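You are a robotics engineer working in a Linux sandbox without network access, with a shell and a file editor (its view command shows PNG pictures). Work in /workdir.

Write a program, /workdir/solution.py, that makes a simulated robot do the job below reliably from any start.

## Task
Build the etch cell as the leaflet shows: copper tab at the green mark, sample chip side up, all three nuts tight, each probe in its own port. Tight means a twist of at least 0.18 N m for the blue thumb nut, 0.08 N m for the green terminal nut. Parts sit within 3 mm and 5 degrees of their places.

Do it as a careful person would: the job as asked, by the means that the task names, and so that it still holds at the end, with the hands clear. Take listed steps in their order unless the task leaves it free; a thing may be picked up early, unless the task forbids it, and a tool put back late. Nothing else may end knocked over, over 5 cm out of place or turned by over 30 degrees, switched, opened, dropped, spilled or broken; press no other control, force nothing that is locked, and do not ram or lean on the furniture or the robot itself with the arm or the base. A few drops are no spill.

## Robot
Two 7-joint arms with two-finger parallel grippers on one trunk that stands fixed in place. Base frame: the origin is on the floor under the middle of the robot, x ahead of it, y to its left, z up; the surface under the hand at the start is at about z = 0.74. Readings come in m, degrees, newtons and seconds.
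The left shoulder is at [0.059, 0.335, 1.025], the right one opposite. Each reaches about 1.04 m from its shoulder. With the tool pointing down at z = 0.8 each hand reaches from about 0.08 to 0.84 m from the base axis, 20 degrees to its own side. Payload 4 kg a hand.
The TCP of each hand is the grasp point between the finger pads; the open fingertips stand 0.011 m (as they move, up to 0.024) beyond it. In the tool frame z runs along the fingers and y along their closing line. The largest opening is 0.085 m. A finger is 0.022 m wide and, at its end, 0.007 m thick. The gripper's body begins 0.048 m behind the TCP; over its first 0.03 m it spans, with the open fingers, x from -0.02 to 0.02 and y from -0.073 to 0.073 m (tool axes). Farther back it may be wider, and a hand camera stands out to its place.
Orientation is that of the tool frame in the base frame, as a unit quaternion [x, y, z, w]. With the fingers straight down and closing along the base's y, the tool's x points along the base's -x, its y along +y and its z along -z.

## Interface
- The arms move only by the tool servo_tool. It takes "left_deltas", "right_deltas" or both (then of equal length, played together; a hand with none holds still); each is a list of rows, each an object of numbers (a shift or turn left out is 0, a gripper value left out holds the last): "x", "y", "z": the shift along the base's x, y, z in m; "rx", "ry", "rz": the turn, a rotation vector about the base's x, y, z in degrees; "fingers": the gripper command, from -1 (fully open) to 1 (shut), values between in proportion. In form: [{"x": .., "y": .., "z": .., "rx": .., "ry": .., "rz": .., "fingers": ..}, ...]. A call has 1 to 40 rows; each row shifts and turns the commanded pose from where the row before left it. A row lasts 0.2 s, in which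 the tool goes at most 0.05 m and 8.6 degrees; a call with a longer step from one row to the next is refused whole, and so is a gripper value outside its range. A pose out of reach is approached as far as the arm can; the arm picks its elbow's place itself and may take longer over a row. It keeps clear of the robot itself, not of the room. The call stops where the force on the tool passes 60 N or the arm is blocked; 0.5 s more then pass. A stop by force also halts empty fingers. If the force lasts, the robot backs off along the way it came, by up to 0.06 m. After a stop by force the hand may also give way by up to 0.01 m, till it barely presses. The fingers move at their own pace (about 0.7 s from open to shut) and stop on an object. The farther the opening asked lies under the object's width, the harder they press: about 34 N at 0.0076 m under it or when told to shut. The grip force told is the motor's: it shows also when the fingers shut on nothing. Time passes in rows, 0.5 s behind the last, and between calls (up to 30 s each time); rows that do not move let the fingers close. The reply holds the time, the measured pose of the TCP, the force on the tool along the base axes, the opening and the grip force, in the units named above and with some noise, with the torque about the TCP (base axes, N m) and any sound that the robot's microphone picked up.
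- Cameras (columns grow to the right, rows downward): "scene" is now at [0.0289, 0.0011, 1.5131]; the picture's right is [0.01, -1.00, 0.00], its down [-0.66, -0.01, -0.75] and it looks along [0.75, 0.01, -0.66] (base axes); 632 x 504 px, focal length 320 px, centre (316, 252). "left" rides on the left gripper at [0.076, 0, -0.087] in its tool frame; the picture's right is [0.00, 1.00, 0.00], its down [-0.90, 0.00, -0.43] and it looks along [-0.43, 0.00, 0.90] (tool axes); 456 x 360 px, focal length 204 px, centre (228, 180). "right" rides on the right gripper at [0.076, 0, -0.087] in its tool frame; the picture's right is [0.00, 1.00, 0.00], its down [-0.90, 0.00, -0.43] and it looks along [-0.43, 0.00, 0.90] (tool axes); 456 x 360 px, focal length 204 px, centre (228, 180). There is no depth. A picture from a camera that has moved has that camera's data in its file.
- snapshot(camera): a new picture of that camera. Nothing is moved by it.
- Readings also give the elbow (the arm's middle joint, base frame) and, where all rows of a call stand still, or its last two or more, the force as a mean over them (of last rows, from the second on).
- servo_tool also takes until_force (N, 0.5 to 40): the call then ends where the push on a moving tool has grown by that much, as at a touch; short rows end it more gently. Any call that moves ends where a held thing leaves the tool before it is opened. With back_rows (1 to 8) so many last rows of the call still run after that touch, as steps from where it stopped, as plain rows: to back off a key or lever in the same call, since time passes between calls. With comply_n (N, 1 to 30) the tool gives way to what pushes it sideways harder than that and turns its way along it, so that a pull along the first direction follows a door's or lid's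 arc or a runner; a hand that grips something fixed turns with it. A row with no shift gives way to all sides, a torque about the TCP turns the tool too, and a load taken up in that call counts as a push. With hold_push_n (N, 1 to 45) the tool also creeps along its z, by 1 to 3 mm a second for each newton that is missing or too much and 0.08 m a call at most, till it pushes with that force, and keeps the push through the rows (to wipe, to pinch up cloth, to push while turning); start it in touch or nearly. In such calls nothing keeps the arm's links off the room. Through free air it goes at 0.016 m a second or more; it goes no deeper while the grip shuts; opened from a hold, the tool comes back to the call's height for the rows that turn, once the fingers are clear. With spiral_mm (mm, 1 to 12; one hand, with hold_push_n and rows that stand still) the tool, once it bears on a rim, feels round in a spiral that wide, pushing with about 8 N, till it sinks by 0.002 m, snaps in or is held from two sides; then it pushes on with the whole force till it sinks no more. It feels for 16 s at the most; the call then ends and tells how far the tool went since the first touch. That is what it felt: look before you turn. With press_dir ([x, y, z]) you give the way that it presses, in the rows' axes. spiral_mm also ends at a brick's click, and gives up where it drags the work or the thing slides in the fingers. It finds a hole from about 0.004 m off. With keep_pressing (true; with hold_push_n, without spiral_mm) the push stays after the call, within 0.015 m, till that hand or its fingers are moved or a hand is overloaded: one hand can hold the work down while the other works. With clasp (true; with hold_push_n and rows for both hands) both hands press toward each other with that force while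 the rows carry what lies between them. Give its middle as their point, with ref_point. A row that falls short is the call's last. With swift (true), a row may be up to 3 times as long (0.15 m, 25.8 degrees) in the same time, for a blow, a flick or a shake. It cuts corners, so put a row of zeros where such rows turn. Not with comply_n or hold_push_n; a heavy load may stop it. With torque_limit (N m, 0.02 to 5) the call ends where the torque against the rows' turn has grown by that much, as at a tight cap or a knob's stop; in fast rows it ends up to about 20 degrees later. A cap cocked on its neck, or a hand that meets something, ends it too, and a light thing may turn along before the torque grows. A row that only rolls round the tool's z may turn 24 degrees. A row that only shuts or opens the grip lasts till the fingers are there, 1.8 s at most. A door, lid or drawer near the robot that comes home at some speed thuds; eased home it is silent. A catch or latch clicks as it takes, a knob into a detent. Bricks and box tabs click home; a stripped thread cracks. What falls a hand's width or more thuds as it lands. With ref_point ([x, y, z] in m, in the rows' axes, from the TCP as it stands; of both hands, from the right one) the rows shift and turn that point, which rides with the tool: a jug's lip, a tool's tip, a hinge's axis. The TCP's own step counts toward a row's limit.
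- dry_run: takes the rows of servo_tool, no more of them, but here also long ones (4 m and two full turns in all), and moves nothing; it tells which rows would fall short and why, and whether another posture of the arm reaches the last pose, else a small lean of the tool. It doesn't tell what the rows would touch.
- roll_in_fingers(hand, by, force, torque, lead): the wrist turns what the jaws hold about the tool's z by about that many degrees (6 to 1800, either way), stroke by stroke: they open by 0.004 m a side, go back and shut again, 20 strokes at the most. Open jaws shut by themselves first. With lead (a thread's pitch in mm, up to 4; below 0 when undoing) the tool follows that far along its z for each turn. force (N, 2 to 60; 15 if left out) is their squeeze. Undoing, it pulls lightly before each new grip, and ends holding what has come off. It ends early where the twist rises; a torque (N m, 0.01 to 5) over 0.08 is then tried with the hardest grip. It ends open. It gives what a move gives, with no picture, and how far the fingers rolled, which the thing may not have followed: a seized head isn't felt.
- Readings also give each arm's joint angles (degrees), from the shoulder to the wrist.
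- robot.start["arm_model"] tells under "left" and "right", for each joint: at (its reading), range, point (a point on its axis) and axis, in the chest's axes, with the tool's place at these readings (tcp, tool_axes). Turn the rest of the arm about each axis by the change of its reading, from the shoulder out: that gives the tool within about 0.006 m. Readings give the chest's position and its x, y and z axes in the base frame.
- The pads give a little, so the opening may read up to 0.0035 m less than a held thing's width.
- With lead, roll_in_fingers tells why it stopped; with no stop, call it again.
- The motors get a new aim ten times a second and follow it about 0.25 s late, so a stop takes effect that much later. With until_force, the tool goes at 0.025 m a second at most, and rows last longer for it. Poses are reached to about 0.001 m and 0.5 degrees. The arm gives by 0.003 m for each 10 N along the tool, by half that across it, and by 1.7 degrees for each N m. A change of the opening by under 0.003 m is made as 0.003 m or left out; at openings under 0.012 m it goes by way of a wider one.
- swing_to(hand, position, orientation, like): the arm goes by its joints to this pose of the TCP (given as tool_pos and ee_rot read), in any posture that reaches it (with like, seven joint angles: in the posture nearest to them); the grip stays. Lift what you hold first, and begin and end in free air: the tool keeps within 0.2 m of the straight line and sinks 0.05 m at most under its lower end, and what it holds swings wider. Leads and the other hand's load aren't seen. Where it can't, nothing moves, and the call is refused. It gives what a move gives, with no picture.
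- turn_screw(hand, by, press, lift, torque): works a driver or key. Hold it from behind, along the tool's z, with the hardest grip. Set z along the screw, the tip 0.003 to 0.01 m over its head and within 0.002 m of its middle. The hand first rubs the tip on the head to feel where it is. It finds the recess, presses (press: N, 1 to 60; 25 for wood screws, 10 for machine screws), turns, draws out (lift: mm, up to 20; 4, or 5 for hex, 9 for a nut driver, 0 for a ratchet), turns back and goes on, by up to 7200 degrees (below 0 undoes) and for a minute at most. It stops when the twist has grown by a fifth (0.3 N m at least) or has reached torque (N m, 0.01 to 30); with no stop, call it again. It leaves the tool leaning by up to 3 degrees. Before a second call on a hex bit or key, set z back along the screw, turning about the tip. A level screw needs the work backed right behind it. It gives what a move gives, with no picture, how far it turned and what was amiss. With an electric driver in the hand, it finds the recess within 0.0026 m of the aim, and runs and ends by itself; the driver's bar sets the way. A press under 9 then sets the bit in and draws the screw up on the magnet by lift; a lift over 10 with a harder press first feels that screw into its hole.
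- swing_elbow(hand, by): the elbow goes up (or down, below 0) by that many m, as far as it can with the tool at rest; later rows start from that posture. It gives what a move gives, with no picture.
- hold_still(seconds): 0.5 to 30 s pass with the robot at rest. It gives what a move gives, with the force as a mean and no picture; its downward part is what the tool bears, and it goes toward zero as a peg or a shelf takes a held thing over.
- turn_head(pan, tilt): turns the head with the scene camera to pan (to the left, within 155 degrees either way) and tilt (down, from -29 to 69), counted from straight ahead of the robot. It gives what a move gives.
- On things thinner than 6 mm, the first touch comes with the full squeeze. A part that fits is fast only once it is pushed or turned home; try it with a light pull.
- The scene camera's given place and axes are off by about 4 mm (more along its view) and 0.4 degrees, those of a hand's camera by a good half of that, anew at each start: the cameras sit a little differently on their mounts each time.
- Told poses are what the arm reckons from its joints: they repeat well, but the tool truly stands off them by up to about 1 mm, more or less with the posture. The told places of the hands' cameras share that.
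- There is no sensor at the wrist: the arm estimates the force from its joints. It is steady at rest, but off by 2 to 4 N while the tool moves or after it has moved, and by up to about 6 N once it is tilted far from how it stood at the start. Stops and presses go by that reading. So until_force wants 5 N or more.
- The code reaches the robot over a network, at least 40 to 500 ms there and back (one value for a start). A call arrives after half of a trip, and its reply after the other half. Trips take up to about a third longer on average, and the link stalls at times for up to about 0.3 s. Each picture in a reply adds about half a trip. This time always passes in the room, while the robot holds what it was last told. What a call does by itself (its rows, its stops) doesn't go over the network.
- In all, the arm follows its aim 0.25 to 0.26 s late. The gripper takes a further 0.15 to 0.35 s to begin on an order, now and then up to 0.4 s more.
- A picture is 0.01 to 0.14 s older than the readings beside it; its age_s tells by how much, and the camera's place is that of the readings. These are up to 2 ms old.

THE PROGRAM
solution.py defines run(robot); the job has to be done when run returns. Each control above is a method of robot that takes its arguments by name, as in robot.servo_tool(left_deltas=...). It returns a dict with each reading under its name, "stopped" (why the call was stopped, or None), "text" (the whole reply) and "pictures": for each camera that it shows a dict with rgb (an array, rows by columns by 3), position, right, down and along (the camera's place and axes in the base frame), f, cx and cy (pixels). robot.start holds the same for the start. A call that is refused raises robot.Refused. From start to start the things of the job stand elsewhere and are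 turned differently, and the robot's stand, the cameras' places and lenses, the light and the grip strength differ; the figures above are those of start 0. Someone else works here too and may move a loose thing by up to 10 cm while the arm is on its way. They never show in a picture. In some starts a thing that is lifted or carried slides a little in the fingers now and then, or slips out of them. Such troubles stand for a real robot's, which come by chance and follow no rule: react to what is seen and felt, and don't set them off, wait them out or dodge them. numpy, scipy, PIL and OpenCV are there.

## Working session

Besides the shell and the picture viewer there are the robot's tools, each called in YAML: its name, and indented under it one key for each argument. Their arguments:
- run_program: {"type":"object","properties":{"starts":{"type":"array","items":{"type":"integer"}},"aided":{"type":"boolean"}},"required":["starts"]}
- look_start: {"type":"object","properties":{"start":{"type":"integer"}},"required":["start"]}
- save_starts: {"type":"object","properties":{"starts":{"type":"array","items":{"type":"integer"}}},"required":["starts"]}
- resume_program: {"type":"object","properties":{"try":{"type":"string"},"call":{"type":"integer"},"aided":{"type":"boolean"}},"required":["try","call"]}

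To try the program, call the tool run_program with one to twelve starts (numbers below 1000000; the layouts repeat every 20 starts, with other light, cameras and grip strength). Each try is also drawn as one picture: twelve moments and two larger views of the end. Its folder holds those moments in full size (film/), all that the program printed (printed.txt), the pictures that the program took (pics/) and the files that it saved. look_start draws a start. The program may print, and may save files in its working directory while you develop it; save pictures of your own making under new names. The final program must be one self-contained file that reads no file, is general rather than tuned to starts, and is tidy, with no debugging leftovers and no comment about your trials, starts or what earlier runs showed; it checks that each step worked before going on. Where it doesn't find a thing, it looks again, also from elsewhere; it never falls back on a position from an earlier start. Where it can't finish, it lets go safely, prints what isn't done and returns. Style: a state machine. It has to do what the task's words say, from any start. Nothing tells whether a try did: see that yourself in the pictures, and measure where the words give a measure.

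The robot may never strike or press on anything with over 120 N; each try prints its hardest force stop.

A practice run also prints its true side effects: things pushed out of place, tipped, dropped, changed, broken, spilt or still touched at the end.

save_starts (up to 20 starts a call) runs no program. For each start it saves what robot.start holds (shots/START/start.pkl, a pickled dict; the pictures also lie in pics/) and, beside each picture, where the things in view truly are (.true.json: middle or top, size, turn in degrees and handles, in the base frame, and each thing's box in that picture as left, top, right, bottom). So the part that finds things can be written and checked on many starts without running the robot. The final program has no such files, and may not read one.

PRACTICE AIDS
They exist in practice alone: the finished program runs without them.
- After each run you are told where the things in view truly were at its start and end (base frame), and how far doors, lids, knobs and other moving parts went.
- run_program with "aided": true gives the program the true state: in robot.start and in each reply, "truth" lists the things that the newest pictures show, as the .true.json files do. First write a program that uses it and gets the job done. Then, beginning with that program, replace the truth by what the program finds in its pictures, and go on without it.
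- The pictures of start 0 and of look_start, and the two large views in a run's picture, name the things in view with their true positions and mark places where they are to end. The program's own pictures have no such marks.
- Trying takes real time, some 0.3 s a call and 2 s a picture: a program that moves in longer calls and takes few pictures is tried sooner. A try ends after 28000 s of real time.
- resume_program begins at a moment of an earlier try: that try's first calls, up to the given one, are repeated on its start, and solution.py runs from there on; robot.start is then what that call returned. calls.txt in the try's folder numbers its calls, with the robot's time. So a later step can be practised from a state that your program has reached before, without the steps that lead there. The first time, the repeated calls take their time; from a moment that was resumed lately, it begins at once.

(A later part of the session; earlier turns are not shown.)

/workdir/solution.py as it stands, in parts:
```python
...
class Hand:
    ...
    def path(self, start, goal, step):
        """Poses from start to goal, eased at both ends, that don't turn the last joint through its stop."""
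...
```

run_program:
  starts: [1206,1238,1241,1269,1290,1312,1333,1344,1374,1385,1408,1437]
  aided: false

```text
start 1206: the program ran to its end; ended at 2204 s after 1014 calls; force stops 0; side effects: none; picture: runs/053_start1206/film.png
truly, at the start (base frame, m): etch cell base middle [0.668, -0.092, 0.779], turned -90.0 degrees; copper contact plate middle [0.553, 0.298, 0.761], turned 98.0 degrees; beige sample plate middle [0.672, 0.185, 0.761], turned -90.0 degrees; purple chip sample middle [0.525, 0.105, 0.753], turned -90.0 degrees; black seal plate middle [0.75, 0.185, 0.758], turned -90.0 degrees; white cell body middle [0.685, -0.345, 0.775], turned -90.0 degrees; orange spacer ring middle [0.6, -0.373, 0.75], turned -90.0 degrees; orange spacer ring middle [0.6, -0.429, 0.75], turned -90.0 degrees; grey cell lid middle [0.595, -0.283, 0.756], turned -90.0 degrees; red counter electrode middle [0.762, -0.367, 0.787], turned -90.0 degrees; blue reference electrode middle [0.762, -0.279, 0.787], turned -90.0 degrees; black heat probe middle [0.762, -0.411, 0.787], turned -90.0 degrees; yellow gas tube middle [0.762, -0.323, 0.787], turned -90.0 degrees; blue thumb nut middle [0.515, -0.336, 0.756], turned 99.0 degrees; blue thumb nut middle [0.613, -0.527, 0.748], turned -94.0 degrees; green terminal nut middle [0.813, 0.155, 0.75], turned 78.0 degrees
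truly, at the end (base frame, m): etch cell base middle [0.668, -0.092, 0.779], turned -90.0 degrees; copper contact plate middle [0.645, -0.092, 0.77], turned -90.0 degrees; beige sample plate middle [0.669, -0.092, 0.771], turned -90.0 degrees; white cell body middle [0.668, -0.093, 0.808], turned -90.0 degrees; grey cell lid middle [0.668, -0.093, 0.838], turned -90.0 degrees; blue thumb nut middle [0.668, -0.006, 0.806], turned 113.0 degrees; blue thumb nut middle [0.668, -0.178, 0.806], turned 54.0 degrees; green terminal nut middle [0.613, -0.092, 0.774], turned 71.0 degrees; probe parts board middle [0.64, -0.345, 0.767], turned -90.0 degrees
The etch cell is built.

start 1238: the program ran to its end; ended at 2539 s after 1046 calls; force stops 0; side effects: none; picture: runs/053_start1238/film.png
truly, at the start (base frame, m): etch cell base middle [0.646, 0.068, 0.779], turned -93.0 degrees; copper contact plate middle [0.571, 0.335, 0.765], turned -90.0 degrees; beige sample plate middle [0.672, 0.335, 0.761], turned -90.0 degrees; purple chip sample middle [0.525, 0.255, 0.753], turned -90.0 degrees; black seal plate middle [0.75, 0.335, 0.758], turned -90.0 degrees; white cell body middle [0.685, -0.195, 0.775], turned -90.0 degrees; orange spacer ring middle [0.607, -0.233, 0.75], turned -176.0 degrees; orange spacer ring middle [0.521, -0.169, 0.75], turned 57.0 degrees; grey cell lid middle [0.595, -0.133, 0.756], turned -90.0 degrees; red counter electrode middle [0.762, -0.217, 0.787], turned -90.0 degrees; blue reference electrode middle [0.762, -0.129, 0.787], turned -90.0 degrees; black heat probe middle [0.762, -0.261, 0.787], turned -90.0 degrees; yellow gas tube middle [0.762, -0.173, 0.787], turned -90.0 degrees; blue thumb nut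 middle [0.536, -0.287, 0.756], turned 22.0 degrees; blue thumb nut middle [0.464, -0.315, 0.752], turned -12.0 degrees; green terminal nut middle [0.466, 0.399, 0.75], turned -78.0 degrees
truly, at the end (base frame, m): etch cell base middle [0.646, 0.068, 0.779], turned -93.0 degrees; copper contact plate middle [0.622, 0.069, 0.77], turned -93.0 degrees; beige sample plate middle [0.646, 0.069, 0.771], turned -93.0 degrees; white cell body middle [0.646, 0.069, 0.808], turned -93.0 degrees; orange spacer ring middle [0.642, -0.017, 0.795], turned -161.0 degrees; orange spacer ring middle [0.65, 0.154, 0.795], turned 132.0 degrees; grey cell lid middle [0.645, 0.068, 0.838], turned -93.0 degrees; black heat probe middle [0.645, 0.056, 0.839], turned -74.0 degrees; blue thumb nut middle [0.65, 0.154, 0.806], turned 59.0 degrees; blue thumb nut middle [0.642, -0.018, 0.806], turned -22.0 degrees; green terminal nut middle [0.59, 0.071, 0.774], turned -148.0 degrees; plate parts board middle [0.64, 0.335, 0.748], turned -90.0 degrees
green terminal nut: the left hand did not get where it was sent: stopped in row 15 (left hand): the held thing left the tool; the commanded pose is now the measured one
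green terminal nut: it does not sit in the fingers as it should
While putting it back: the left hand did not get where it was sent: stopped in row 24 (left hand): the held thing left the tool; the commanded pose is now the measured one
green terminal nut: looking for it
The etch cell is built.

start 1241: the program ran to its end; ended at 2477 s after 1095 calls; force stops 0; side effects: none; picture: runs/053_start1241/film.png
truly, at the start (base frame, m): etch cell base middle [0.667, -0.028, 0.779], turned -89.0 degrees; copper contact plate middle [0.576, 0.301, 0.765], turned -98.0 degrees; beige sample plate middle [0.672, 0.235, 0.761], turned -90.0 degrees; purple chip sample middle [0.525, 0.155, 0.753], turned -90.0 degrees; black seal plate middle [0.75, 0.235, 0.758], turned -90.0 degrees; white cell body middle [0.685, -0.295, 0.775], turned -90.0 degrees; orange spacer ring middle [0.608, -0.341, 0.75], turned 25.0 degrees; orange spacer ring middle [0.58, -0.394, 0.75], turned -122.0 degrees; grey cell lid middle [0.595, -0.233, 0.756], turned -90.0 degrees; red counter electrode middle [0.762, -0.317, 0.787], turned -90.0 degrees; blue reference electrode middle [0.762, -0.229, 0.787], turned -90.0 degrees; black heat probe middle [0.762, -0.361, 0.787], turned -90.0 degrees; yellow gas tube middle [0.762, -0.273, 0.787], turned -90.0 degrees; blue thumb nut middle [0.535, -0.323, 0.756], turned 90.0 degrees; blue thumb nut middle [0.535, -0.381, 0.756], turned 90.0 degrees; green terminal nut middle [0.466, 0.357, 0.75], turned 79.0 degrees
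truly, at the end (base frame, m): etch cell base middle [0.667, -0.028, 0.779], turned -89.0 degrees; copper contact plate middle [0.643, -0.028, 0.77], turned -89.0 degrees; beige sample plate middle [0.667, -0.028, 0.771], turned -89.0 degrees; white cell body middle [0.667, -0.028, 0.808], turned -90.0 degrees; grey cell lid middle [0.667, -0.028, 0.838], turned -90.0 degrees; red counter electrode middle [0.667, 0.006, 0.839], turned -60.0 degrees; blue reference electrode middle [0.667, -0.016, 0.839], turned -45.0 degrees; black heat probe middle [0.667, -0.039, 0.839], turned -95.0 degrees; yellow gas tube middle [0.668, -0.062, 0.839], turned -45.0 degrees; blue thumb nut middle [0.666, 0.058, 0.806], turned 111.0 degrees; blue thumb nut middle [0.667, -0.114, 0.806], turned 96.0 degrees; green terminal nut middle [0.611, -0.029, 0.774], turned 147.0 degrees; probe parts board middle [0.64, -0.294, 0.767], turned -90.0 degrees; plate parts board middle [0.64, 0.235, 0.748], turned -90.0 degrees
purple chip sample: it is no longer where it was seen
purple chip sample: looking for it
black probe: the right hand did not get where it was sent: stopped in row 20 (right hand): the held thing left the tool; the commanded pose is now the measured one
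black probe: looking for it
black probe: it is no longer where it was seen
The etch cell is built.

start 1269: the program ran to its end; ended at 2255 s after 909 calls; force stops 0; side effects: none; picture: runs/053_start1269/film.png
truly, at the start (base frame, m): etch cell base middle [0.65, -0.071, 0.779], turned -89.0 degrees; copper contact plate middle [0.523, 0.217, 0.76], turned 0.0 degrees; beige sample plate middle [0.667, 0.233, 0.761], turned -86.0 degrees; purple chip sample middle [0.525, 0.144, 0.753], turned -86.0 degrees; black seal plate middle [0.745, 0.238, 0.758], turned -86.0 degrees; white cell body middle [0.685, -0.345, 0.775], turned -90.0 degrees; orange spacer ring middle [0.708, -0.478, 0.742], turned 104.0 degrees; orange spacer ring middle [0.599, -0.382, 0.75], turned 55.0 degrees; grey cell lid middle [0.595, -0.283, 0.756], turned -90.0 degrees; red counter electrode middle [0.762, -0.367, 0.787], turned -90.0 degrees; blue reference electrode middle [0.762, -0.279, 0.787], turned -90.0 degrees; black heat probe middle [0.762, -0.411, 0.787], turned -90.0 degrees; yellow gas tube middle [0.762, -0.323, 0.787], turned -90.0 degrees; blue thumb nut middle [0.535, -0.373, 0.756], turned 90.0 degrees; blue thumb nut middle [0.535, -0.431, 0.756], turned 90.0 degrees; green terminal nut middle [0.515, 0.303, 0.756], turned 94.0 degrees
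truly, at the end (base frame, m): etch cell base middle [0.65, -0.071, 0.779], turned -89.0 degrees; copper contact plate middle [0.626, -0.072, 0.77], turned -89.0 degrees; beige sample plate middle [0.65, -0.071, 0.771], turned -89.0 degrees; white cell body middle [0.65, -0.071, 0.808], turned -89.0 degrees; orange spacer ring middle [0.65, -0.157, 0.795], turned 104.0 degrees; orange spacer ring middle [0.649, 0.014, 0.795], turned 85.0 degrees; grey cell lid middle [0.65, -0.071, 0.838], turned -89.0 degrees; blue thumb nut middle [0.648, 0.015, 0.806], turned 112.0 degrees; blue thumb nut middle [0.651, -0.157, 0.806], turned 96.0 degrees; green terminal nut middle [0.594, -0.073, 0.774], turned -15.0 degrees; probe parts board middle [0.64, -0.345, 0.767], turned -90.0 degrees; plate parts board middle [0.635, 0.231, 0.748], turned -86.0 degrees
The etch cell is built.

start 1290: the program ran to its end; ended at 2413 s after 973 calls; force stops 0; side effects: none; picture: runs/053_start1290/film.png
truly, at the start (base frame, m): etch cell base middle [0.687, -0.033, 0.779], turned -85.0 degrees; copper contact plate middle [0.483, 0.213, 0.76], turned 0.0 degrees; beige sample plate middle [0.672, 0.235, 0.761], turned -90.0 degrees; purple chip sample middle [0.525, 0.155, 0.753], turned -90.0 degrees; black seal plate middle [0.75, 0.235, 0.758], turned -90.0 degrees; white cell body middle [0.685, -0.295, 0.775], turned -90.0 degrees; orange spacer ring middle [0.76, -0.394, 0.75], turned 8.0 degrees; orange spacer ring middle [0.534, -0.24, 0.75], turned -158.0 degrees; grey cell lid middle [0.595, -0.233, 0.756], turned -90.0 degrees; red counter electrode middle [0.762, -0.317, 0.787], turned -90.0 degrees; blue reference electrode middle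 [0.762, -0.229, 0.787], turned -90.0 degrees; black heat probe middle [0.762, -0.361, 0.787], turned -90.0 degrees; yellow gas tube middle [0.762, -0.273, 0.787], turned -90.0 degrees; blue thumb nut middle [0.594, -0.329, 0.756], turned 46.0 degrees; blue thumb nut middle [0.507, -0.371, 0.756], turned -142.0 degrees; green terminal nut middle [0.493, 0.384, 0.75], turned -171.0 degrees
truly, at the end (base frame, m): etch cell base middle [0.687, -0.033, 0.779], turned -85.0 degrees; copper contact plate middle [0.663, -0.035, 0.77], turned -85.0 degrees; beige sample plate middle [0.687, -0.033, 0.771], turned -85.0 degrees; black seal plate middle [0.688, -0.033, 0.778], turned -85.0 degrees; white cell body middle [0.687, -0.034, 0.808], turned -85.0 degrees; orange spacer ring middle [0.694, -0.119, 0.795], turned 4.0 degrees; orange spacer ring middle [0.681, 0.052, 0.795], turned -158.0 degrees; grey cell lid middle [0.688, -0.034, 0.838], turned -85.0 degrees; blue reference electrode middle [0.687, -0.023, 0.839], turned -60.0 degrees; blue thumb nut middle [0.68, 0.053, 0.806], turned 81.0 degrees; blue thumb nut middle [0.695, -0.119, 0.806], turned -130.0 degrees; green terminal nut middle [0.632, -0.038, 0.774], turned 113.0 degrees; probe parts board middle [0.64, -0.295, 0.767], turned -90.0 degrees; plate parts board middle [0.64, 0.235, 0.748], turned -90.0 degrees
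copper plate: the left hand did not get where it was sent: stopped in row 7 (left hand): the held thing left the tool; the commanded pose is now the measured one
The etch cell is built.

start 1312: the program ran to its end; ended at 2565 s after 1177 calls; force stops 0; side effects: none; picture: runs/053_start1312/film.png
truly, at the start (base frame, m): etch cell base middle [0.66, -0.034, 0.779], turned -86.0 degrees; copper contact plate middle [0.571, 0.235, 0.765], turned -90.0 degrees; beige sample plate middle [0.672, 0.235, 0.761], turned -90.0 degrees; purple chip sample middle [0.525, 0.155, 0.753], turned -90.0 degrees; black seal plate middle [0.75, 0.235, 0.758], turned -90.0 degrees; white cell body middle [0.685, -0.295, 0.775], turned -90.0 degrees; orange spacer ring middle [0.67, -0.428, 0.742], turned -124.0 degrees; orange spacer ring middle [0.541, -0.248, 0.75], turned 79.0 degrees; grey cell lid middle [0.595, -0.233, 0.756], turned -90.0 degrees; red counter electrode middle [0.762, -0.317, 0.787], turned -90.0 degrees; blue reference electrode middle [0.762, -0.229, 0.787], turned -90.0 degrees; black heat probe middle [0.762, -0.361, 0.787], turned -90.0 degrees; yellow gas tube middle [0.762, -0.273, 0.787], turned -90.0 degrees; blue thumb nut middle [0.506, -0.335, 0.756], turned -87.0 degrees; blue thumb nut middle [0.484, -0.423, 0.75], turned -86.0 degrees; green terminal nut middle [0.464, 0.339, 0.75], turned 99.0 degrees
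truly, at the end (base frame, m): etch cell base middle [0.66, -0.034, 0.779], turned -86.0 degrees; copper contact plate middle [0.637, -0.036, 0.77], turned -86.0 degrees; beige sample plate middle [0.66, -0.034, 0.771], turned -86.0 degrees; white cell body middle [0.661, -0.034, 0.808], turned -86.0 degrees; grey cell lid middle [0.661, -0.033, 0.838], turned -86.0 degrees; red counter electrode middle [0.658, 0.001, 0.839], turned -45.0 degrees; blue reference electrode middle [0.659, -0.022, 0.839], turned -45.0 degrees; black heat probe middle [0.661, -0.045, 0.839], turned -14.0 degrees; yellow gas tube middle [0.663, -0.067, 0.839], turned -30.0 degrees; blue thumb nut middle [0.655, 0.052, 0.806], turned -58.0 degrees; blue thumb nut middle [0.666, -0.12, 0.806], turned -34.0 degrees; green terminal nut middle [0.605, -0.038, 0.774], turned 42.0 degrees; probe parts board middle [0.64, -0.295, 0.767], turned -90.0 degrees; plate parts board middle [0.64, 0.235, 0.748], turned -90.0 degrees
yellow probe: looking for it
yellow probe: it is nowhere to be seen
yellow probe: looking for it
yellow probe: looking for it
yellow probe: it is nowhere to be seen
yellow probe: looking for it
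yellow probe: it is nowhere to be seen
The etch cell is built.

start 1333: the program ran to its end; ended at 2029 s after 928 calls; force stops 0; side effects: none; picture: runs/053_start1333/film.png
truly, at the start (base frame, m): etch cell base middle [0.63, -0.076, 0.779], turned -94.0 degrees; copper contact plate middle [0.571, 0.185, 0.765], turned -90.0 degrees; beige sample plate middle [0.672, 0.185, 0.761], turned -90.0 degrees; purple chip sample middle [0.525, 0.105, 0.753], turned -90.0 degrees; black seal plate middle [0.75, 0.185, 0.758], turned -90.0 degrees; white cell body middle [0.685, -0.345, 0.775], turned -90.0 degrees; orange spacer ring middle [0.578, -0.402, 0.75], turned -20.0 degrees; orange spacer ring middle [0.617, -0.441, 0.75], turned 7.0 degrees; grey cell lid middle [0.595, -0.283, 0.756], turned -90.0 degrees; red counter electrode middle [0.762, -0.367, 0.787], turned -90.0 degrees; blue reference electrode middle [0.762, -0.279, 0.787], turned -90.0 degrees; black heat probe middle [0.762, -0.411, 0.787], turned -90.0 degrees; yellow gas tube middle [0.762, -0.323, 0.787], turned -90.0 degrees; blue thumb nut middle [0.535, -0.373, 0.756], turned 90.0 degrees; blue thumb nut middle [0.535, -0.431, 0.756], turned 90.0 degrees; green terminal nut middle [0.688, 0.33, 0.75], turned -18.0 degrees
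truly, at the end (base frame, m): etch cell base middle [0.63, -0.076, 0.779], turned -94.0 degrees; copper contact plate middle [0.606, -0.075, 0.77], turned -94.0 degrees; beige sample plate middle [0.631, -0.076, 0.771], turned -95.0 degrees; black seal plate middle [0.63, -0.076, 0.778], turned -95.0 degrees; white cell body middle [0.63, -0.076, 0.808], turned -95.0 degrees; orange spacer ring middle [0.624, -0.162, 0.795], turned 7.0 degrees; grey cell lid middle [0.63, -0.076, 0.838], turned -95.0 degrees; red counter electrode middle [0.633, -0.043, 0.839], turned -14.0 degrees; blue reference electrode middle [0.631, -0.065, 0.839], turned -31.0 degrees; black heat probe middle [0.629, -0.088, 0.839], turned -15.0 degrees; yellow gas tube middle [0.627, -0.111, 0.839], turned -31.0 degrees; blue thumb nut middle [0.637, 0.01, 0.806], turned 112.0 degrees; blue thumb nut middle [0.624, -0.162, 0.806], turned 101.0 degrees; green terminal nut middle [0.574, -0.072, 0.774], turned -111.0 degrees; probe parts board middle [0.64, -0.345, 0.767], turned -90.0 degrees
The etch cell is built.

start 1344: the program ran to its end; ended at 2148 s after 973 calls; force stops 0; side effects: none; picture: runs/053_start1344/film.png
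truly, at the start (base frame, m): etch cell base middle [0.644, 0.017, 0.779], turned -93.0 degrees; copper contact plate middle [0.571, 0.285, 0.765], turned -90.0 degrees; beige sample plate middle [0.672, 0.285, 0.761], turned -90.0 degrees; purple chip sample middle [0.525, 0.205, 0.753], turned -90.0 degrees; black seal plate middle [0.75, 0.285, 0.758], turned -90.0 degrees; white cell body middle [0.685, -0.245, 0.775], turned -90.0 degrees; orange spacer ring middle [0.526, -0.225, 0.75], turned -12.0 degrees; orange spacer ring middle [0.605, -0.342, 0.75], turned -146.0 degrees; grey cell lid middle [0.595, -0.183, 0.756], turned -90.0 degrees; red counter electrode middle [0.762, -0.267, 0.787], turned -90.0 degrees; blue reference electrode middle [0.762, -0.179, 0.787], turned -90.0 degrees; black heat probe middle [0.762, -0.311, 0.787], turned -90.0 degrees; yellow gas tube middle [0.762, -0.223, 0.787], turned -90.0 degrees; blue thumb nut middle [0.532, -0.302, 0.756], turned -175.0 degrees; blue thumb nut middle [0.511, -0.351, 0.756], turned 54.0 degrees; green terminal nut middle [0.687, 0.431, 0.75], turned 4.0 degrees
truly, at the end (base frame, m): etch cell base middle [0.644, 0.017, 0.779], turned -93.0 degrees; copper contact plate middle [0.62, 0.018, 0.77], turned -93.0 degrees; beige sample plate middle [0.645, 0.017, 0.771], turned -93.0 degrees; purple chip sample middle [0.644, 0.016, 0.771], turned -94.0 degrees; black seal plate middle [0.644, 0.017, 0.778], turned -93.0 degrees; white cell body middle [0.644, 0.016, 0.808], turned -93.0 degrees; orange spacer ring middle [0.639, -0.069, 0.795], turned -147.0 degrees; grey cell lid middle [0.644, 0.016, 0.838], turned -93.0 degrees; red counter electrode middle [0.646, 0.049, 0.839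], turned -75.0 degrees; blue reference electrode middle [0.644, 0.027, 0.839], turned -45.0 degrees; black heat probe middle [0.643, 0.004, 0.839], turned -30.0 degrees; yellow gas tube middle [0.642, -0.019, 0.839], turned -45.0 degrees; blue thumb nut middle [0.649, 0.103, 0.806], turned -130.0 degrees; blue thumb nut middle [0.64, -0.069, 0.806], turned 42.0 degrees; green terminal nut middle [0.588, 0.02, 0.774], turned 159.0 degrees; plate parts board middle [0.64, 0.285, 0.748], turned -90.0 degrees
The etch cell is built.

start 1374: the program ran to its end; ended at 2191 s after 922 calls; force stops 0; side effects: none; picture: runs/053_start1374/film.png
truly, at the start (base frame, m): etch cell base middle [0.636, -0.068, 0.779], turned -91.0 degrees; copper contact plate middle [0.568, 0.216, 0.765], turned -94.0 degrees; beige sample plate middle [0.668, 0.209, 0.761], turned -94.0 degrees; purple chip sample middle [0.516, 0.14, 0.753], turned -94.0 degrees; black seal plate middle [0.746, 0.203, 0.758], turned -94.0 degrees; white cell body middle [0.685, -0.345, 0.775], turned -90.0 degrees; orange spacer ring middle [0.532, -0.287, 0.75], turned 45.0 degrees; orange spacer ring middle [0.618, -0.402, 0.75], turned -117.0 degrees; grey cell lid middle [0.595, -0.283, 0.756], turned -90.0 degrees; red counter electrode middle [0.762, -0.367, 0.787], turned -90.0 degrees; blue reference electrode middle [0.762, -0.279, 0.787], turned -90.0 degrees; black heat probe middle [0.762, -0.411, 0.787], turned -90.0 degrees; yellow gas tube middle [0.762, -0.323, 0.787], turned -90.0 degrees; blue thumb nut middle [0.479, -0.311, 0.75], turned 87.0 degrees; blue thumb nut middle [0.557, -0.434, 0.756], turned -154.0 degrees; green terminal nut middle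 [0.528, 0.299, 0.756], turned 86.0 degrees
truly, at the end (base frame, m): etch cell base middle [0.636, -0.068, 0.779], turned -91.0 degrees; copper contact plate middle [0.612, -0.067, 0.77], turned -91.0 degrees; beige sample plate middle [0.636, -0.067, 0.771], turned -91.0 degrees; white cell body middle [0.635, -0.068, 0.808], turned -91.0 degrees; orange spacer ring middle [0.637, 0.017, 0.795], turned 45.0 degrees; orange spacer ring middle [0.635, -0.153, 0.795], turned -87.0 degrees; grey cell lid middle [0.636, -0.068, 0.838], turned -91.0 degrees; blue thumb nut middle [0.637, 0.018, 0.806], turned 149.0 degrees; blue thumb nut middle [0.635, -0.154, 0.806], turned -142.0 degrees; green terminal nut middle [0.58, -0.067, 0.774], turned -19.0 degrees; probe parts board middle [0.64, -0.345, 0.767], turned -90.0 degrees; plate parts board middle [0.636, 0.211, 0.748], turned -94.0 degrees
The etch cell is built.

start 1385: the program ran to its end; ended at 2273 s after 1003 calls; force stops 0; side effects: none; picture: runs/053_start1385/film.png
truly, at the start (base frame, m): etch cell base middle [0.644, -0.023, 0.779], turned -95.0 degrees; copper contact plate middle [0.567, 0.264, 0.765], turned -87.0 degrees; beige sample plate middle [0.668, 0.269, 0.761], turned -87.0 degrees; purple chip sample middle [0.525, 0.182, 0.753], turned -87.0 degrees; black seal plate middle [0.746, 0.272, 0.758], turned -87.0 degrees; white cell body middle [0.685, -0.295, 0.775], turned -90.0 degrees; orange spacer ring middle [0.574, -0.312, 0.75], turned -8.0 degrees; orange spacer ring middle [0.6, -0.397, 0.75], turned -21.0 degrees; grey cell lid middle [0.595, -0.233, 0.756], turned -90.0 degrees; red counter electrode middle [0.762, -0.317, 0.787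], turned -90.0 degrees; blue reference electrode middle [0.762, -0.229, 0.787], turned -90.0 degrees; black heat probe middle [0.762, -0.361, 0.787], turned -90.0 degrees; yellow gas tube middle [0.762, -0.273, 0.787], turned -90.0 degrees; blue thumb nut middle [0.48, -0.363, 0.75], turned -111.0 degrees; blue thumb nut middle [0.535, -0.381, 0.756], turned 90.0 degrees; green terminal nut middle [0.517, 0.342, 0.756], turned 93.0 degrees
truly, at the end (base frame, m): etch cell base middle [0.643, -0.023, 0.779], turned -95.0 degrees; copper contact plate middle [0.62, -0.02, 0.77], turned -96.0 degrees; beige sample plate middle [0.644, -0.023, 0.771], turned -96.0 degrees; white cell body middle [0.644, -0.023, 0.808], turned -95.0 degrees; orange spacer ring middle [0.635, -0.108, 0.795], turned -22.0 degrees; grey cell lid middle [0.644, -0.023, 0.838], turned -95.0 degrees; red counter electrode middle [0.648, 0.01, 0.839], turned -45.0 degrees; blue reference electrode middle [0.646, -0.012, 0.839], turned -30.0 degrees; black heat probe middle [0.644, -0.035, 0.839], turned -15.0 degrees; yellow gas tube middle [0.641, -0.057, 0.839], turned -32.0 degrees; blue thumb nut middle [0.652, 0.062, 0.806], turned 165.0 degrees; blue thumb nut middle [0.635, -0.109, 0.806], turned 92.0 degrees; green terminal nut middle [0.588, -0.017, 0.774], turned -13.0 degrees; probe parts board middle [0.64, -0.295, 0.767], turned -90.0 degrees; plate parts board middle [0.636, 0.267, 0.748], turned -87.0 degrees
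blue thumb nut: the right hand did not get where it was sent: stopped in row 25 (right hand): the held thing left the tool; the commanded pose is now the measured one
The etch cell is built.

start 1408: the program ran to its end; ended at 1987 s after 935 calls; force stops 0; side effects: none; picture: runs/053_start1408/film.png
truly, at the start (base frame, m): etch cell base middle [0.639, -0.025, 0.779], turned -94.0 degrees; copper contact plate middle [0.571, 0.235, 0.765], turned -90.0 degrees; beige sample plate middle [0.672, 0.235, 0.761], turned -90.0 degrees; purple chip sample middle [0.525, 0.155, 0.753], turned -90.0 degrees; black seal plate middle [0.75, 0.235, 0.758], turned -90.0 degrees; white cell body middle [0.685, -0.295, 0.775], turned -90.0 degrees; orange spacer ring middle [0.6, -0.326, 0.75], turned 32.0 degrees; grey cell lid middle [0.595, -0.233, 0.756], turned -90.0 degrees; red counter electrode middle [0.762, -0.317, 0.787], turned -90.0 degrees; blue reference electrode middle [0.762, -0.229, 0.787], turned -90.0 degrees; black heat probe middle [0.762, -0.361, 0.787], turned -90.0 degrees; yellow gas tube middle [0.762, -0.273, 0.787], turned -90.0 degrees; blue thumb nut middle [0.528, -0.369, 0.756], turned 2.0 degrees; blue thumb nut middle [0.576, -0.398, 0.756], turned -78.0 degrees; green terminal nut middle [0.48, 0.306, 0.75], turned 81.0 degrees; probe parts board middle [0.64, -0.295, 0.767], turned -90.0 degrees
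truly, at the end (base frame, m): etch cell base middle [0.639, -0.025, 0.779], turned -94.0 degrees; copper contact plate middle [0.615, -0.023, 0.77], turned -94.0 degrees; beige sample plate middle [0.639, -0.024, 0.771], turned -94.0 degrees; black seal plate middle [0.64, -0.024, 0.778], turned -94.0 degrees; white cell body middle [0.639, -0.024, 0.808], turned -94.0 degrees; grey cell lid middle [0.64, -0.024, 0.838], turned -94.0 degrees; red counter electrode middle [0.642, 0.01, 0.839], turned -45.0 degrees; blue reference electrode middle [0.641, -0.013, 0.839], turned -45.0 degrees; black heat probe middle [0.639, -0.035, 0.839], turned -14.0 degrees; yellow gas tube middle [0.637, -0.058, 0.839], turned -44.0 degrees; blue thumb nut middle [0.645, 0.061, 0.806], turned 53.0 degrees; blue thumb nut middle [0.633, -0.11, 0.806], turned -72.0 degrees; green terminal nut middle [0.583, -0.021, 0.774], turned 91.0 degrees; probe parts board middle [0.64, -0.295, 0.767], turned -90.0 degrees; plate parts board middle [0.64, 0.235, 0.748], turned -90.0 degrees
The etch cell is built.

start 1437: the program ran to its end; ended at 2082 s after 938 calls; force stops 0; side effects: none; picture: runs/053_start1437/film.png
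truly, at the start (base frame, m): etch cell base middle [0.659, 0.072, 0.779], turned -85.0 degrees; copper contact plate middle [0.571, 0.349, 0.765], turned -91.0 degrees; beige sample plate middle [0.672, 0.346, 0.761], turned -91.0 degrees; purple chip sample middle [0.523, 0.27, 0.753], turned -91.0 degrees; black seal plate middle [0.75, 0.344, 0.758], turned -91.0 degrees; white cell body middle [0.685, -0.195, 0.775], turned -90.0 degrees; orange spacer ring middle [0.764, -0.292, 0.75], turned -132.0 degrees; orange spacer ring middle [0.627, -0.218, 0.75], turned -40.0 degrees; grey cell lid middle [0.595, -0.133, 0.756], turned -90.0 degrees; red counter electrode middle [0.762, -0.217, 0.787], turned -90.0 degrees; blue reference electrode middle [0.762, -0.129, 0.787], turned -90.0 degrees; black heat probe middle [0.762, -0.261, 0.787], turned -90.0 degrees; yellow gas tube middle [0.762, -0.173, 0.787], turned -90.0 degrees; blue thumb nut middle [0.517, -0.194, 0.756], turned -176.0 degrees; blue thumb nut middle [0.535, -0.281, 0.756], turned 90.0 degrees; green terminal nut middle [0.527, 0.43, 0.756], turned 89.0 degrees
truly, at the end (base frame, m): etch cell base middle [0.659, 0.072, 0.779], turned -85.0 degrees; copper contact plate middle [0.635, 0.07, 0.77], turned -85.0 degrees; beige sample plate middle [0.658, 0.073, 0.771], turned -85.0 degrees; white cell body middle [0.658, 0.072, 0.808], turned -85.0 degrees; orange spacer ring middle [0.667, -0.014, 0.795], turned -132.0 degrees; orange spacer ring middle [0.651, 0.158, 0.795], turned -25.0 degrees; grey cell lid middle [0.658, 0.071, 0.838], turned -85.0 degrees; blue thumb nut middle [0.651, 0.158, 0.806], turned -169.0 degrees; blue thumb nut middle [0.666, -0.013, 0.806], turned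 108.0 degrees; green terminal nut middle [0.603, 0.067, 0.774], turned -19.0 degrees; plate parts board middle [0.64, 0.347, 0.748], turned -91.0 degrees
The etch cell is built.
```

```bash
cd /workdir; md5sum solution.py final_053.py runs/053_start1206/solution.py; python3 - <<'EOF'
import glob,os,cv2,numpy as np
ims=[]
for run in sorted(glob.glob('/workdir/runs/053_*')):
    fs=sorted((f for f in glob.glob(run+'/pics/*.png')),key=lambda f:int(os.path.basename(f).split('_')[0]))
    im=cv2.rotate(cv2.imread(fs[-1]),cv2.ROTATE_180).copy()
    cv2.putText(im,run.split('start')[1],(4,22),0,.8,(0,0,255),2); ims.append(im)
cv2.imwrite('/workdir/pics/end053.png',np.vstack([np.hstack(ims[i:i+4]) for i in range(0,12,4)]))
EOF
```

```text
a1b641eb1ad2d498cf263df36ed4167c  solution.py
a1b641eb1ad2d498cf263df36ed4167c  final_053.py
a1b641eb1ad2d498cf263df36ed4167c  runs/053_start1206/solution.py
```

View /workdir/pics/end053.png

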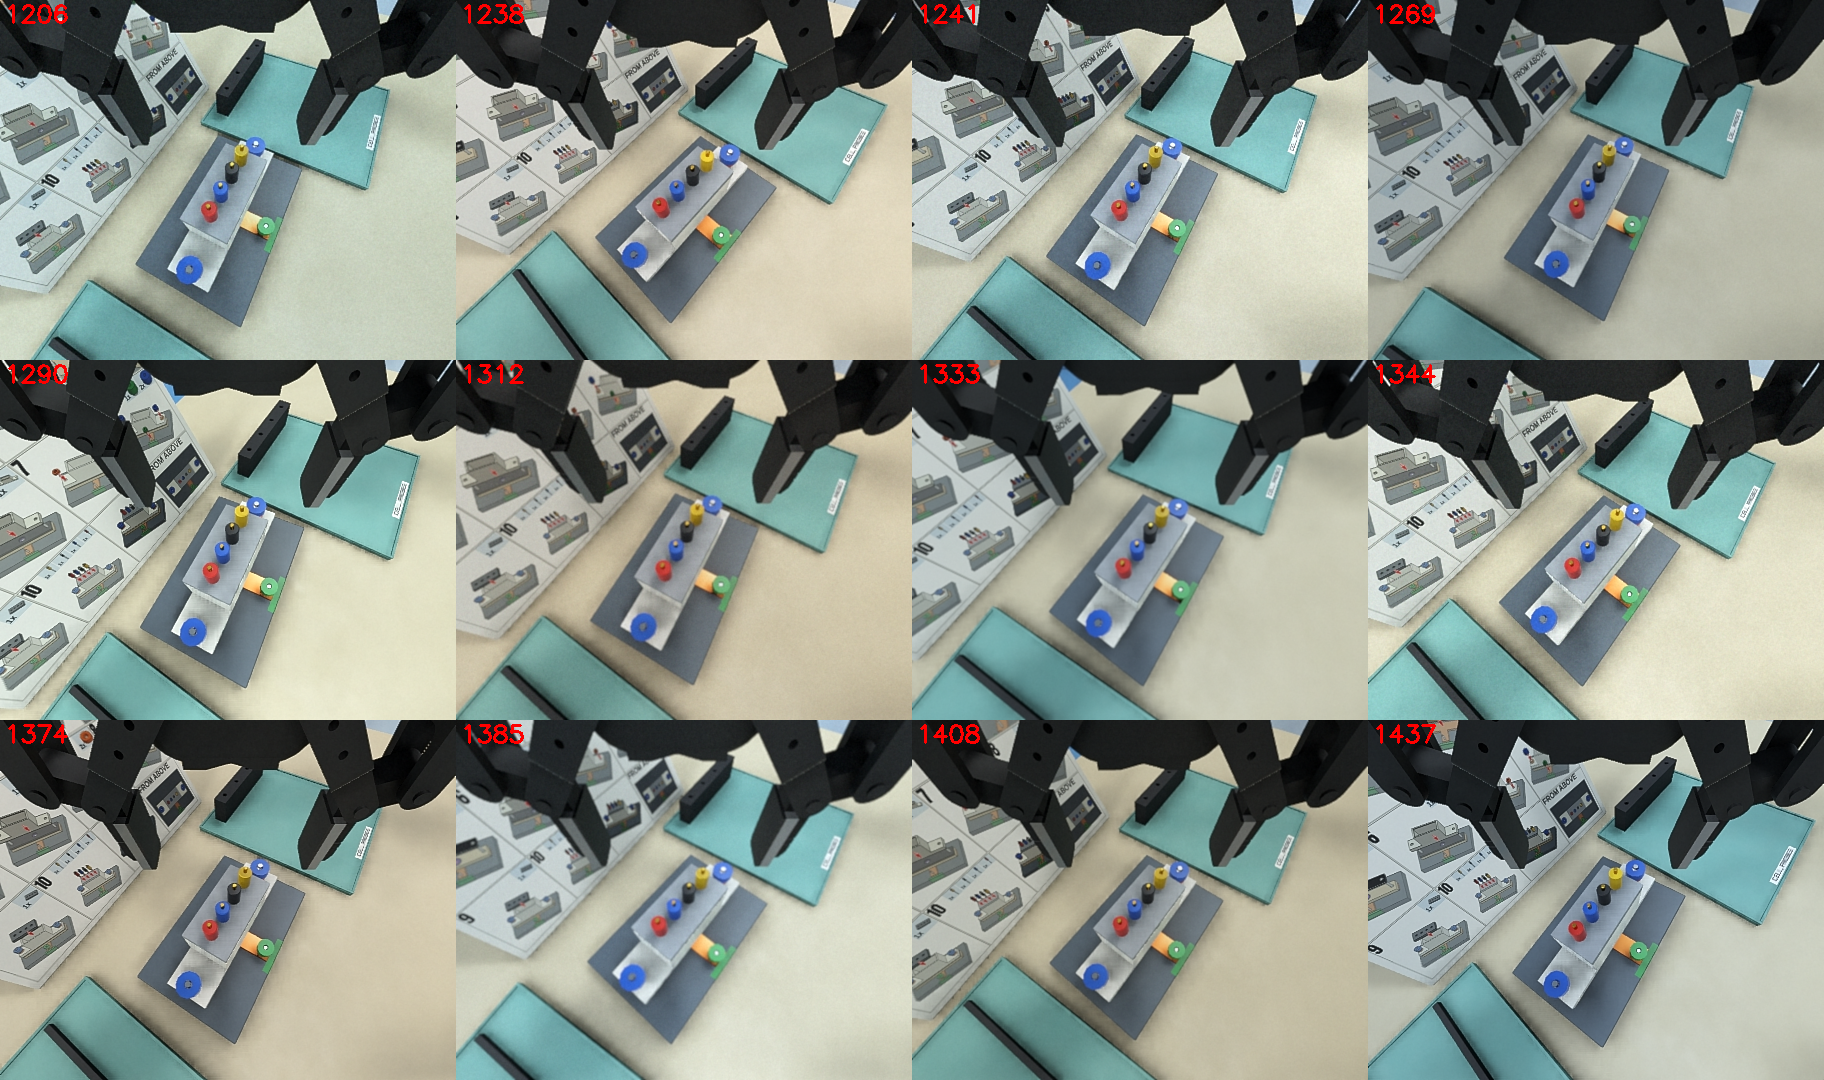

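```bash
cd /workdir && md5sum solution.py final_053.py && wc -l solution.py && python3 -m py_compile solution.py && echo compiled && grep -n -E "open\(|np\.load|pickle|imwrite|imread|truth|\.save\(" solution.py; ls -d */053_* 2>/dev/null | head -20; cat dev/fp.py
```

```text
a1b641eb1ad2d498cf263df36ed4167c  solution.py
a1b641eb1ad2d498cf263df36ed4167c  final_053.py
2420 solution.py
compiled
runs/053_start1206
runs/053_start1238
runs/053_start1241
runs/053_start1269
runs/053_start1290
runs/053_start1312
runs/053_start1333
runs/053_start1344
runs/053_start1374
runs/053_start1385
runs/053_start1408
runs/053_start1437
# fp.py RUN from to [cols scale] : tool poses and montage of a final-build run's pictures
import sys,glob,json,os,numpy as np,cv2
from scipy.spatial.transform import Rotation
run=glob.glob('/workdir/runs/'+sys.argv[1]+'*')[0]; a,b=int(sys.argv[2]),int(sys.argv[3])
cols=int(sys.argv[4]) if len(sys.argv)>4 else 4; sc=float(sys.argv[5]) if len(sys.argv)>5 else .8
snaps=[int(l.split()[0]) for l in open(run+'/calls.txt') if 'snapshot' in l]
fs=sorted(f for f in glob.glob(run+'/pics/*.json') if not os.path.basename(f).startswith('000'))
Rc=np.array([[0,1,0],[-.9,0,-.43],[-.43,0,.9]]).T; u,_,vt=np.linalg.svd(Rc); Rc=u@vt
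ims=[]
for n,f in zip(snaps,fs):
    if not a<=n<=b: continue
    j=json.load(open(f)); R=np.array([j['right'],j['down'],j['along']]).T@Rc.T
    p=1000*np.array(j['position'])-R@np.array([76,0,-87.])
    print(n,os.path.basename(f),np.round(p).tolist(),'z-axis',np.round(R[:,2],2).tolist(),'tilt %.0f'%np.degrees(np.arccos(np.clip(-R[2,2],-1,1))),'camyaw %.0f'%np.degrees(np.arctan2(R[1,0],R[0,0])))
    im=cv2.resize(cv2.rotate(cv2.imread(f[:-4]+'png'),cv2.ROTATE_180),None,fx=sc,fy=sc,interpolation=cv2.INTER_AREA); cv2.putText(im,str(n),(4,18),0,.6,(0,0,255),2); ims.append(im)
while len(ims)%cols: ims.append(np.zeros_like(ims[0]))
cv2.imwrite('/workdir/pics/a.png',np.vstack([np.hstack(ims[i:i+cols]) for i in range(0,len(ims),cols)]))
```

```bash
cd /workdir && d=$(ls -d */053_start1312 | head -1); echo $d; cat $d/printed.txt | tail -60; ls $d/pics | grep png | wc -l
```

```text
runs/053_start1312
yellow probe: looking for it
yellow probe: it is nowhere to be seen
yellow probe: looking for it
yellow probe: looking for it
yellow probe: it is nowhere to be seen
yellow probe: looking for it
yellow probe: it is nowhere to be seen
The etch cell is built.
241
```

```bash
cd /workdir && grep -n snapshot runs/053_start1312/calls.txt | awk '{print $1,$2,$3}' | tail -90 | tr '\n' ';'; echo; grep -n -E "looking for it|nowhere to be seen" solution.py
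```

```text
838:838 2011.9 s;843:843 2031.2 s;846:846 2036.0 s;849:849 2040.7 s;852:852 2045.5 s;857:857 2058.1 s;860:860 2062.9 s;863:863 2067.6 s;866:866 2072.4 s;871:871 2088.5 s;874:874 2093.7 s;878:878 2101.1 s;881:881 2105.9 s;884:884 2110.6 s;887:887 2115.4 s;892:892 2128.6 s;895:895 2131.9 s;898:898 2135.1 s;901:901 2138.2 s;906:906 2148.7 s;909:909 2152.0 s;912:912 2155.2 s;915:915 2158.6 s;920:920 2170.1 s;923:923 2175.2 s;926:926 2179.9 s;929:929 2184.7 s;934:934 2197.3 s;937:937 2202.1 s;940:940 2206.8 s;943:943 2211.6 s;947:947 2221.2 s;950:950 2224.5 s;953:953 2227.7 s;956:956 2230.8 s;961:961 2240.7 s;964:964 2244.2 s;967:967 2247.5 s;970:970 2250.9 s;975:975 2262.5 s;978:978 2265.8 s;981:981 2269.0 s;984:984 2272.1 s;989:989 2282.0 s;992:992 2285.5 s;995:995 2288.7 s;998:998 2291.8 s;1002:1002 2304.7 s;1005:1005 2309.8 s;1010:1010 2316.7 s;1016:1016 2324.6 s;1019:1019 2329.9 s;1022:1022 2332.3 s;1025:1025 2336.3 s;1034:1034 2350.9 s;1037:1037 2356.1 s;1041:1041 2362.4 s;1044:1044 2367.5 s;1049:1049 2375.6 s;1055:1055 2383.7 s;1058:1058 2390.6 s;1061:1061 2394.4 s;1064:1064 2398.4 s;1073:1073 2412.1 s;1076:1076 2417.4 s;1080:1080 2424.0 s;1083:1083 2429.2 s;1088:1088 2436.7 s;1094:1094 2444.4 s;1097:1097 2450.2 s;1100:1100 2454.1 s;1103:1103 2456.1 s;1106:1106 2458.1 s;1109:1109 2460.1 s;1112:1112 2463.4 s;1121:1121 2477.6 s;1124:1124 2482.8 s;1128:1128 2489.9 s;1131:1131 2495.1 s;1136:1136 2502.6 s;1142:1142 2510.6 s;1145:1145 2517.4 s;1148:1148 2521.2 s;1151:1151 2523.3 s;1154:1154 2525.2 s;1157:1157 2528.8 s;1166:1166 2543.3 s;1169:1169 2548.5 s;1173:1173 2554.5 s;1176:1176 2559.7 s;
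2177:        print(f"{self.step.kind.name}: looking for it")
2189:        raise Trouble("it is nowhere to be seen")
```

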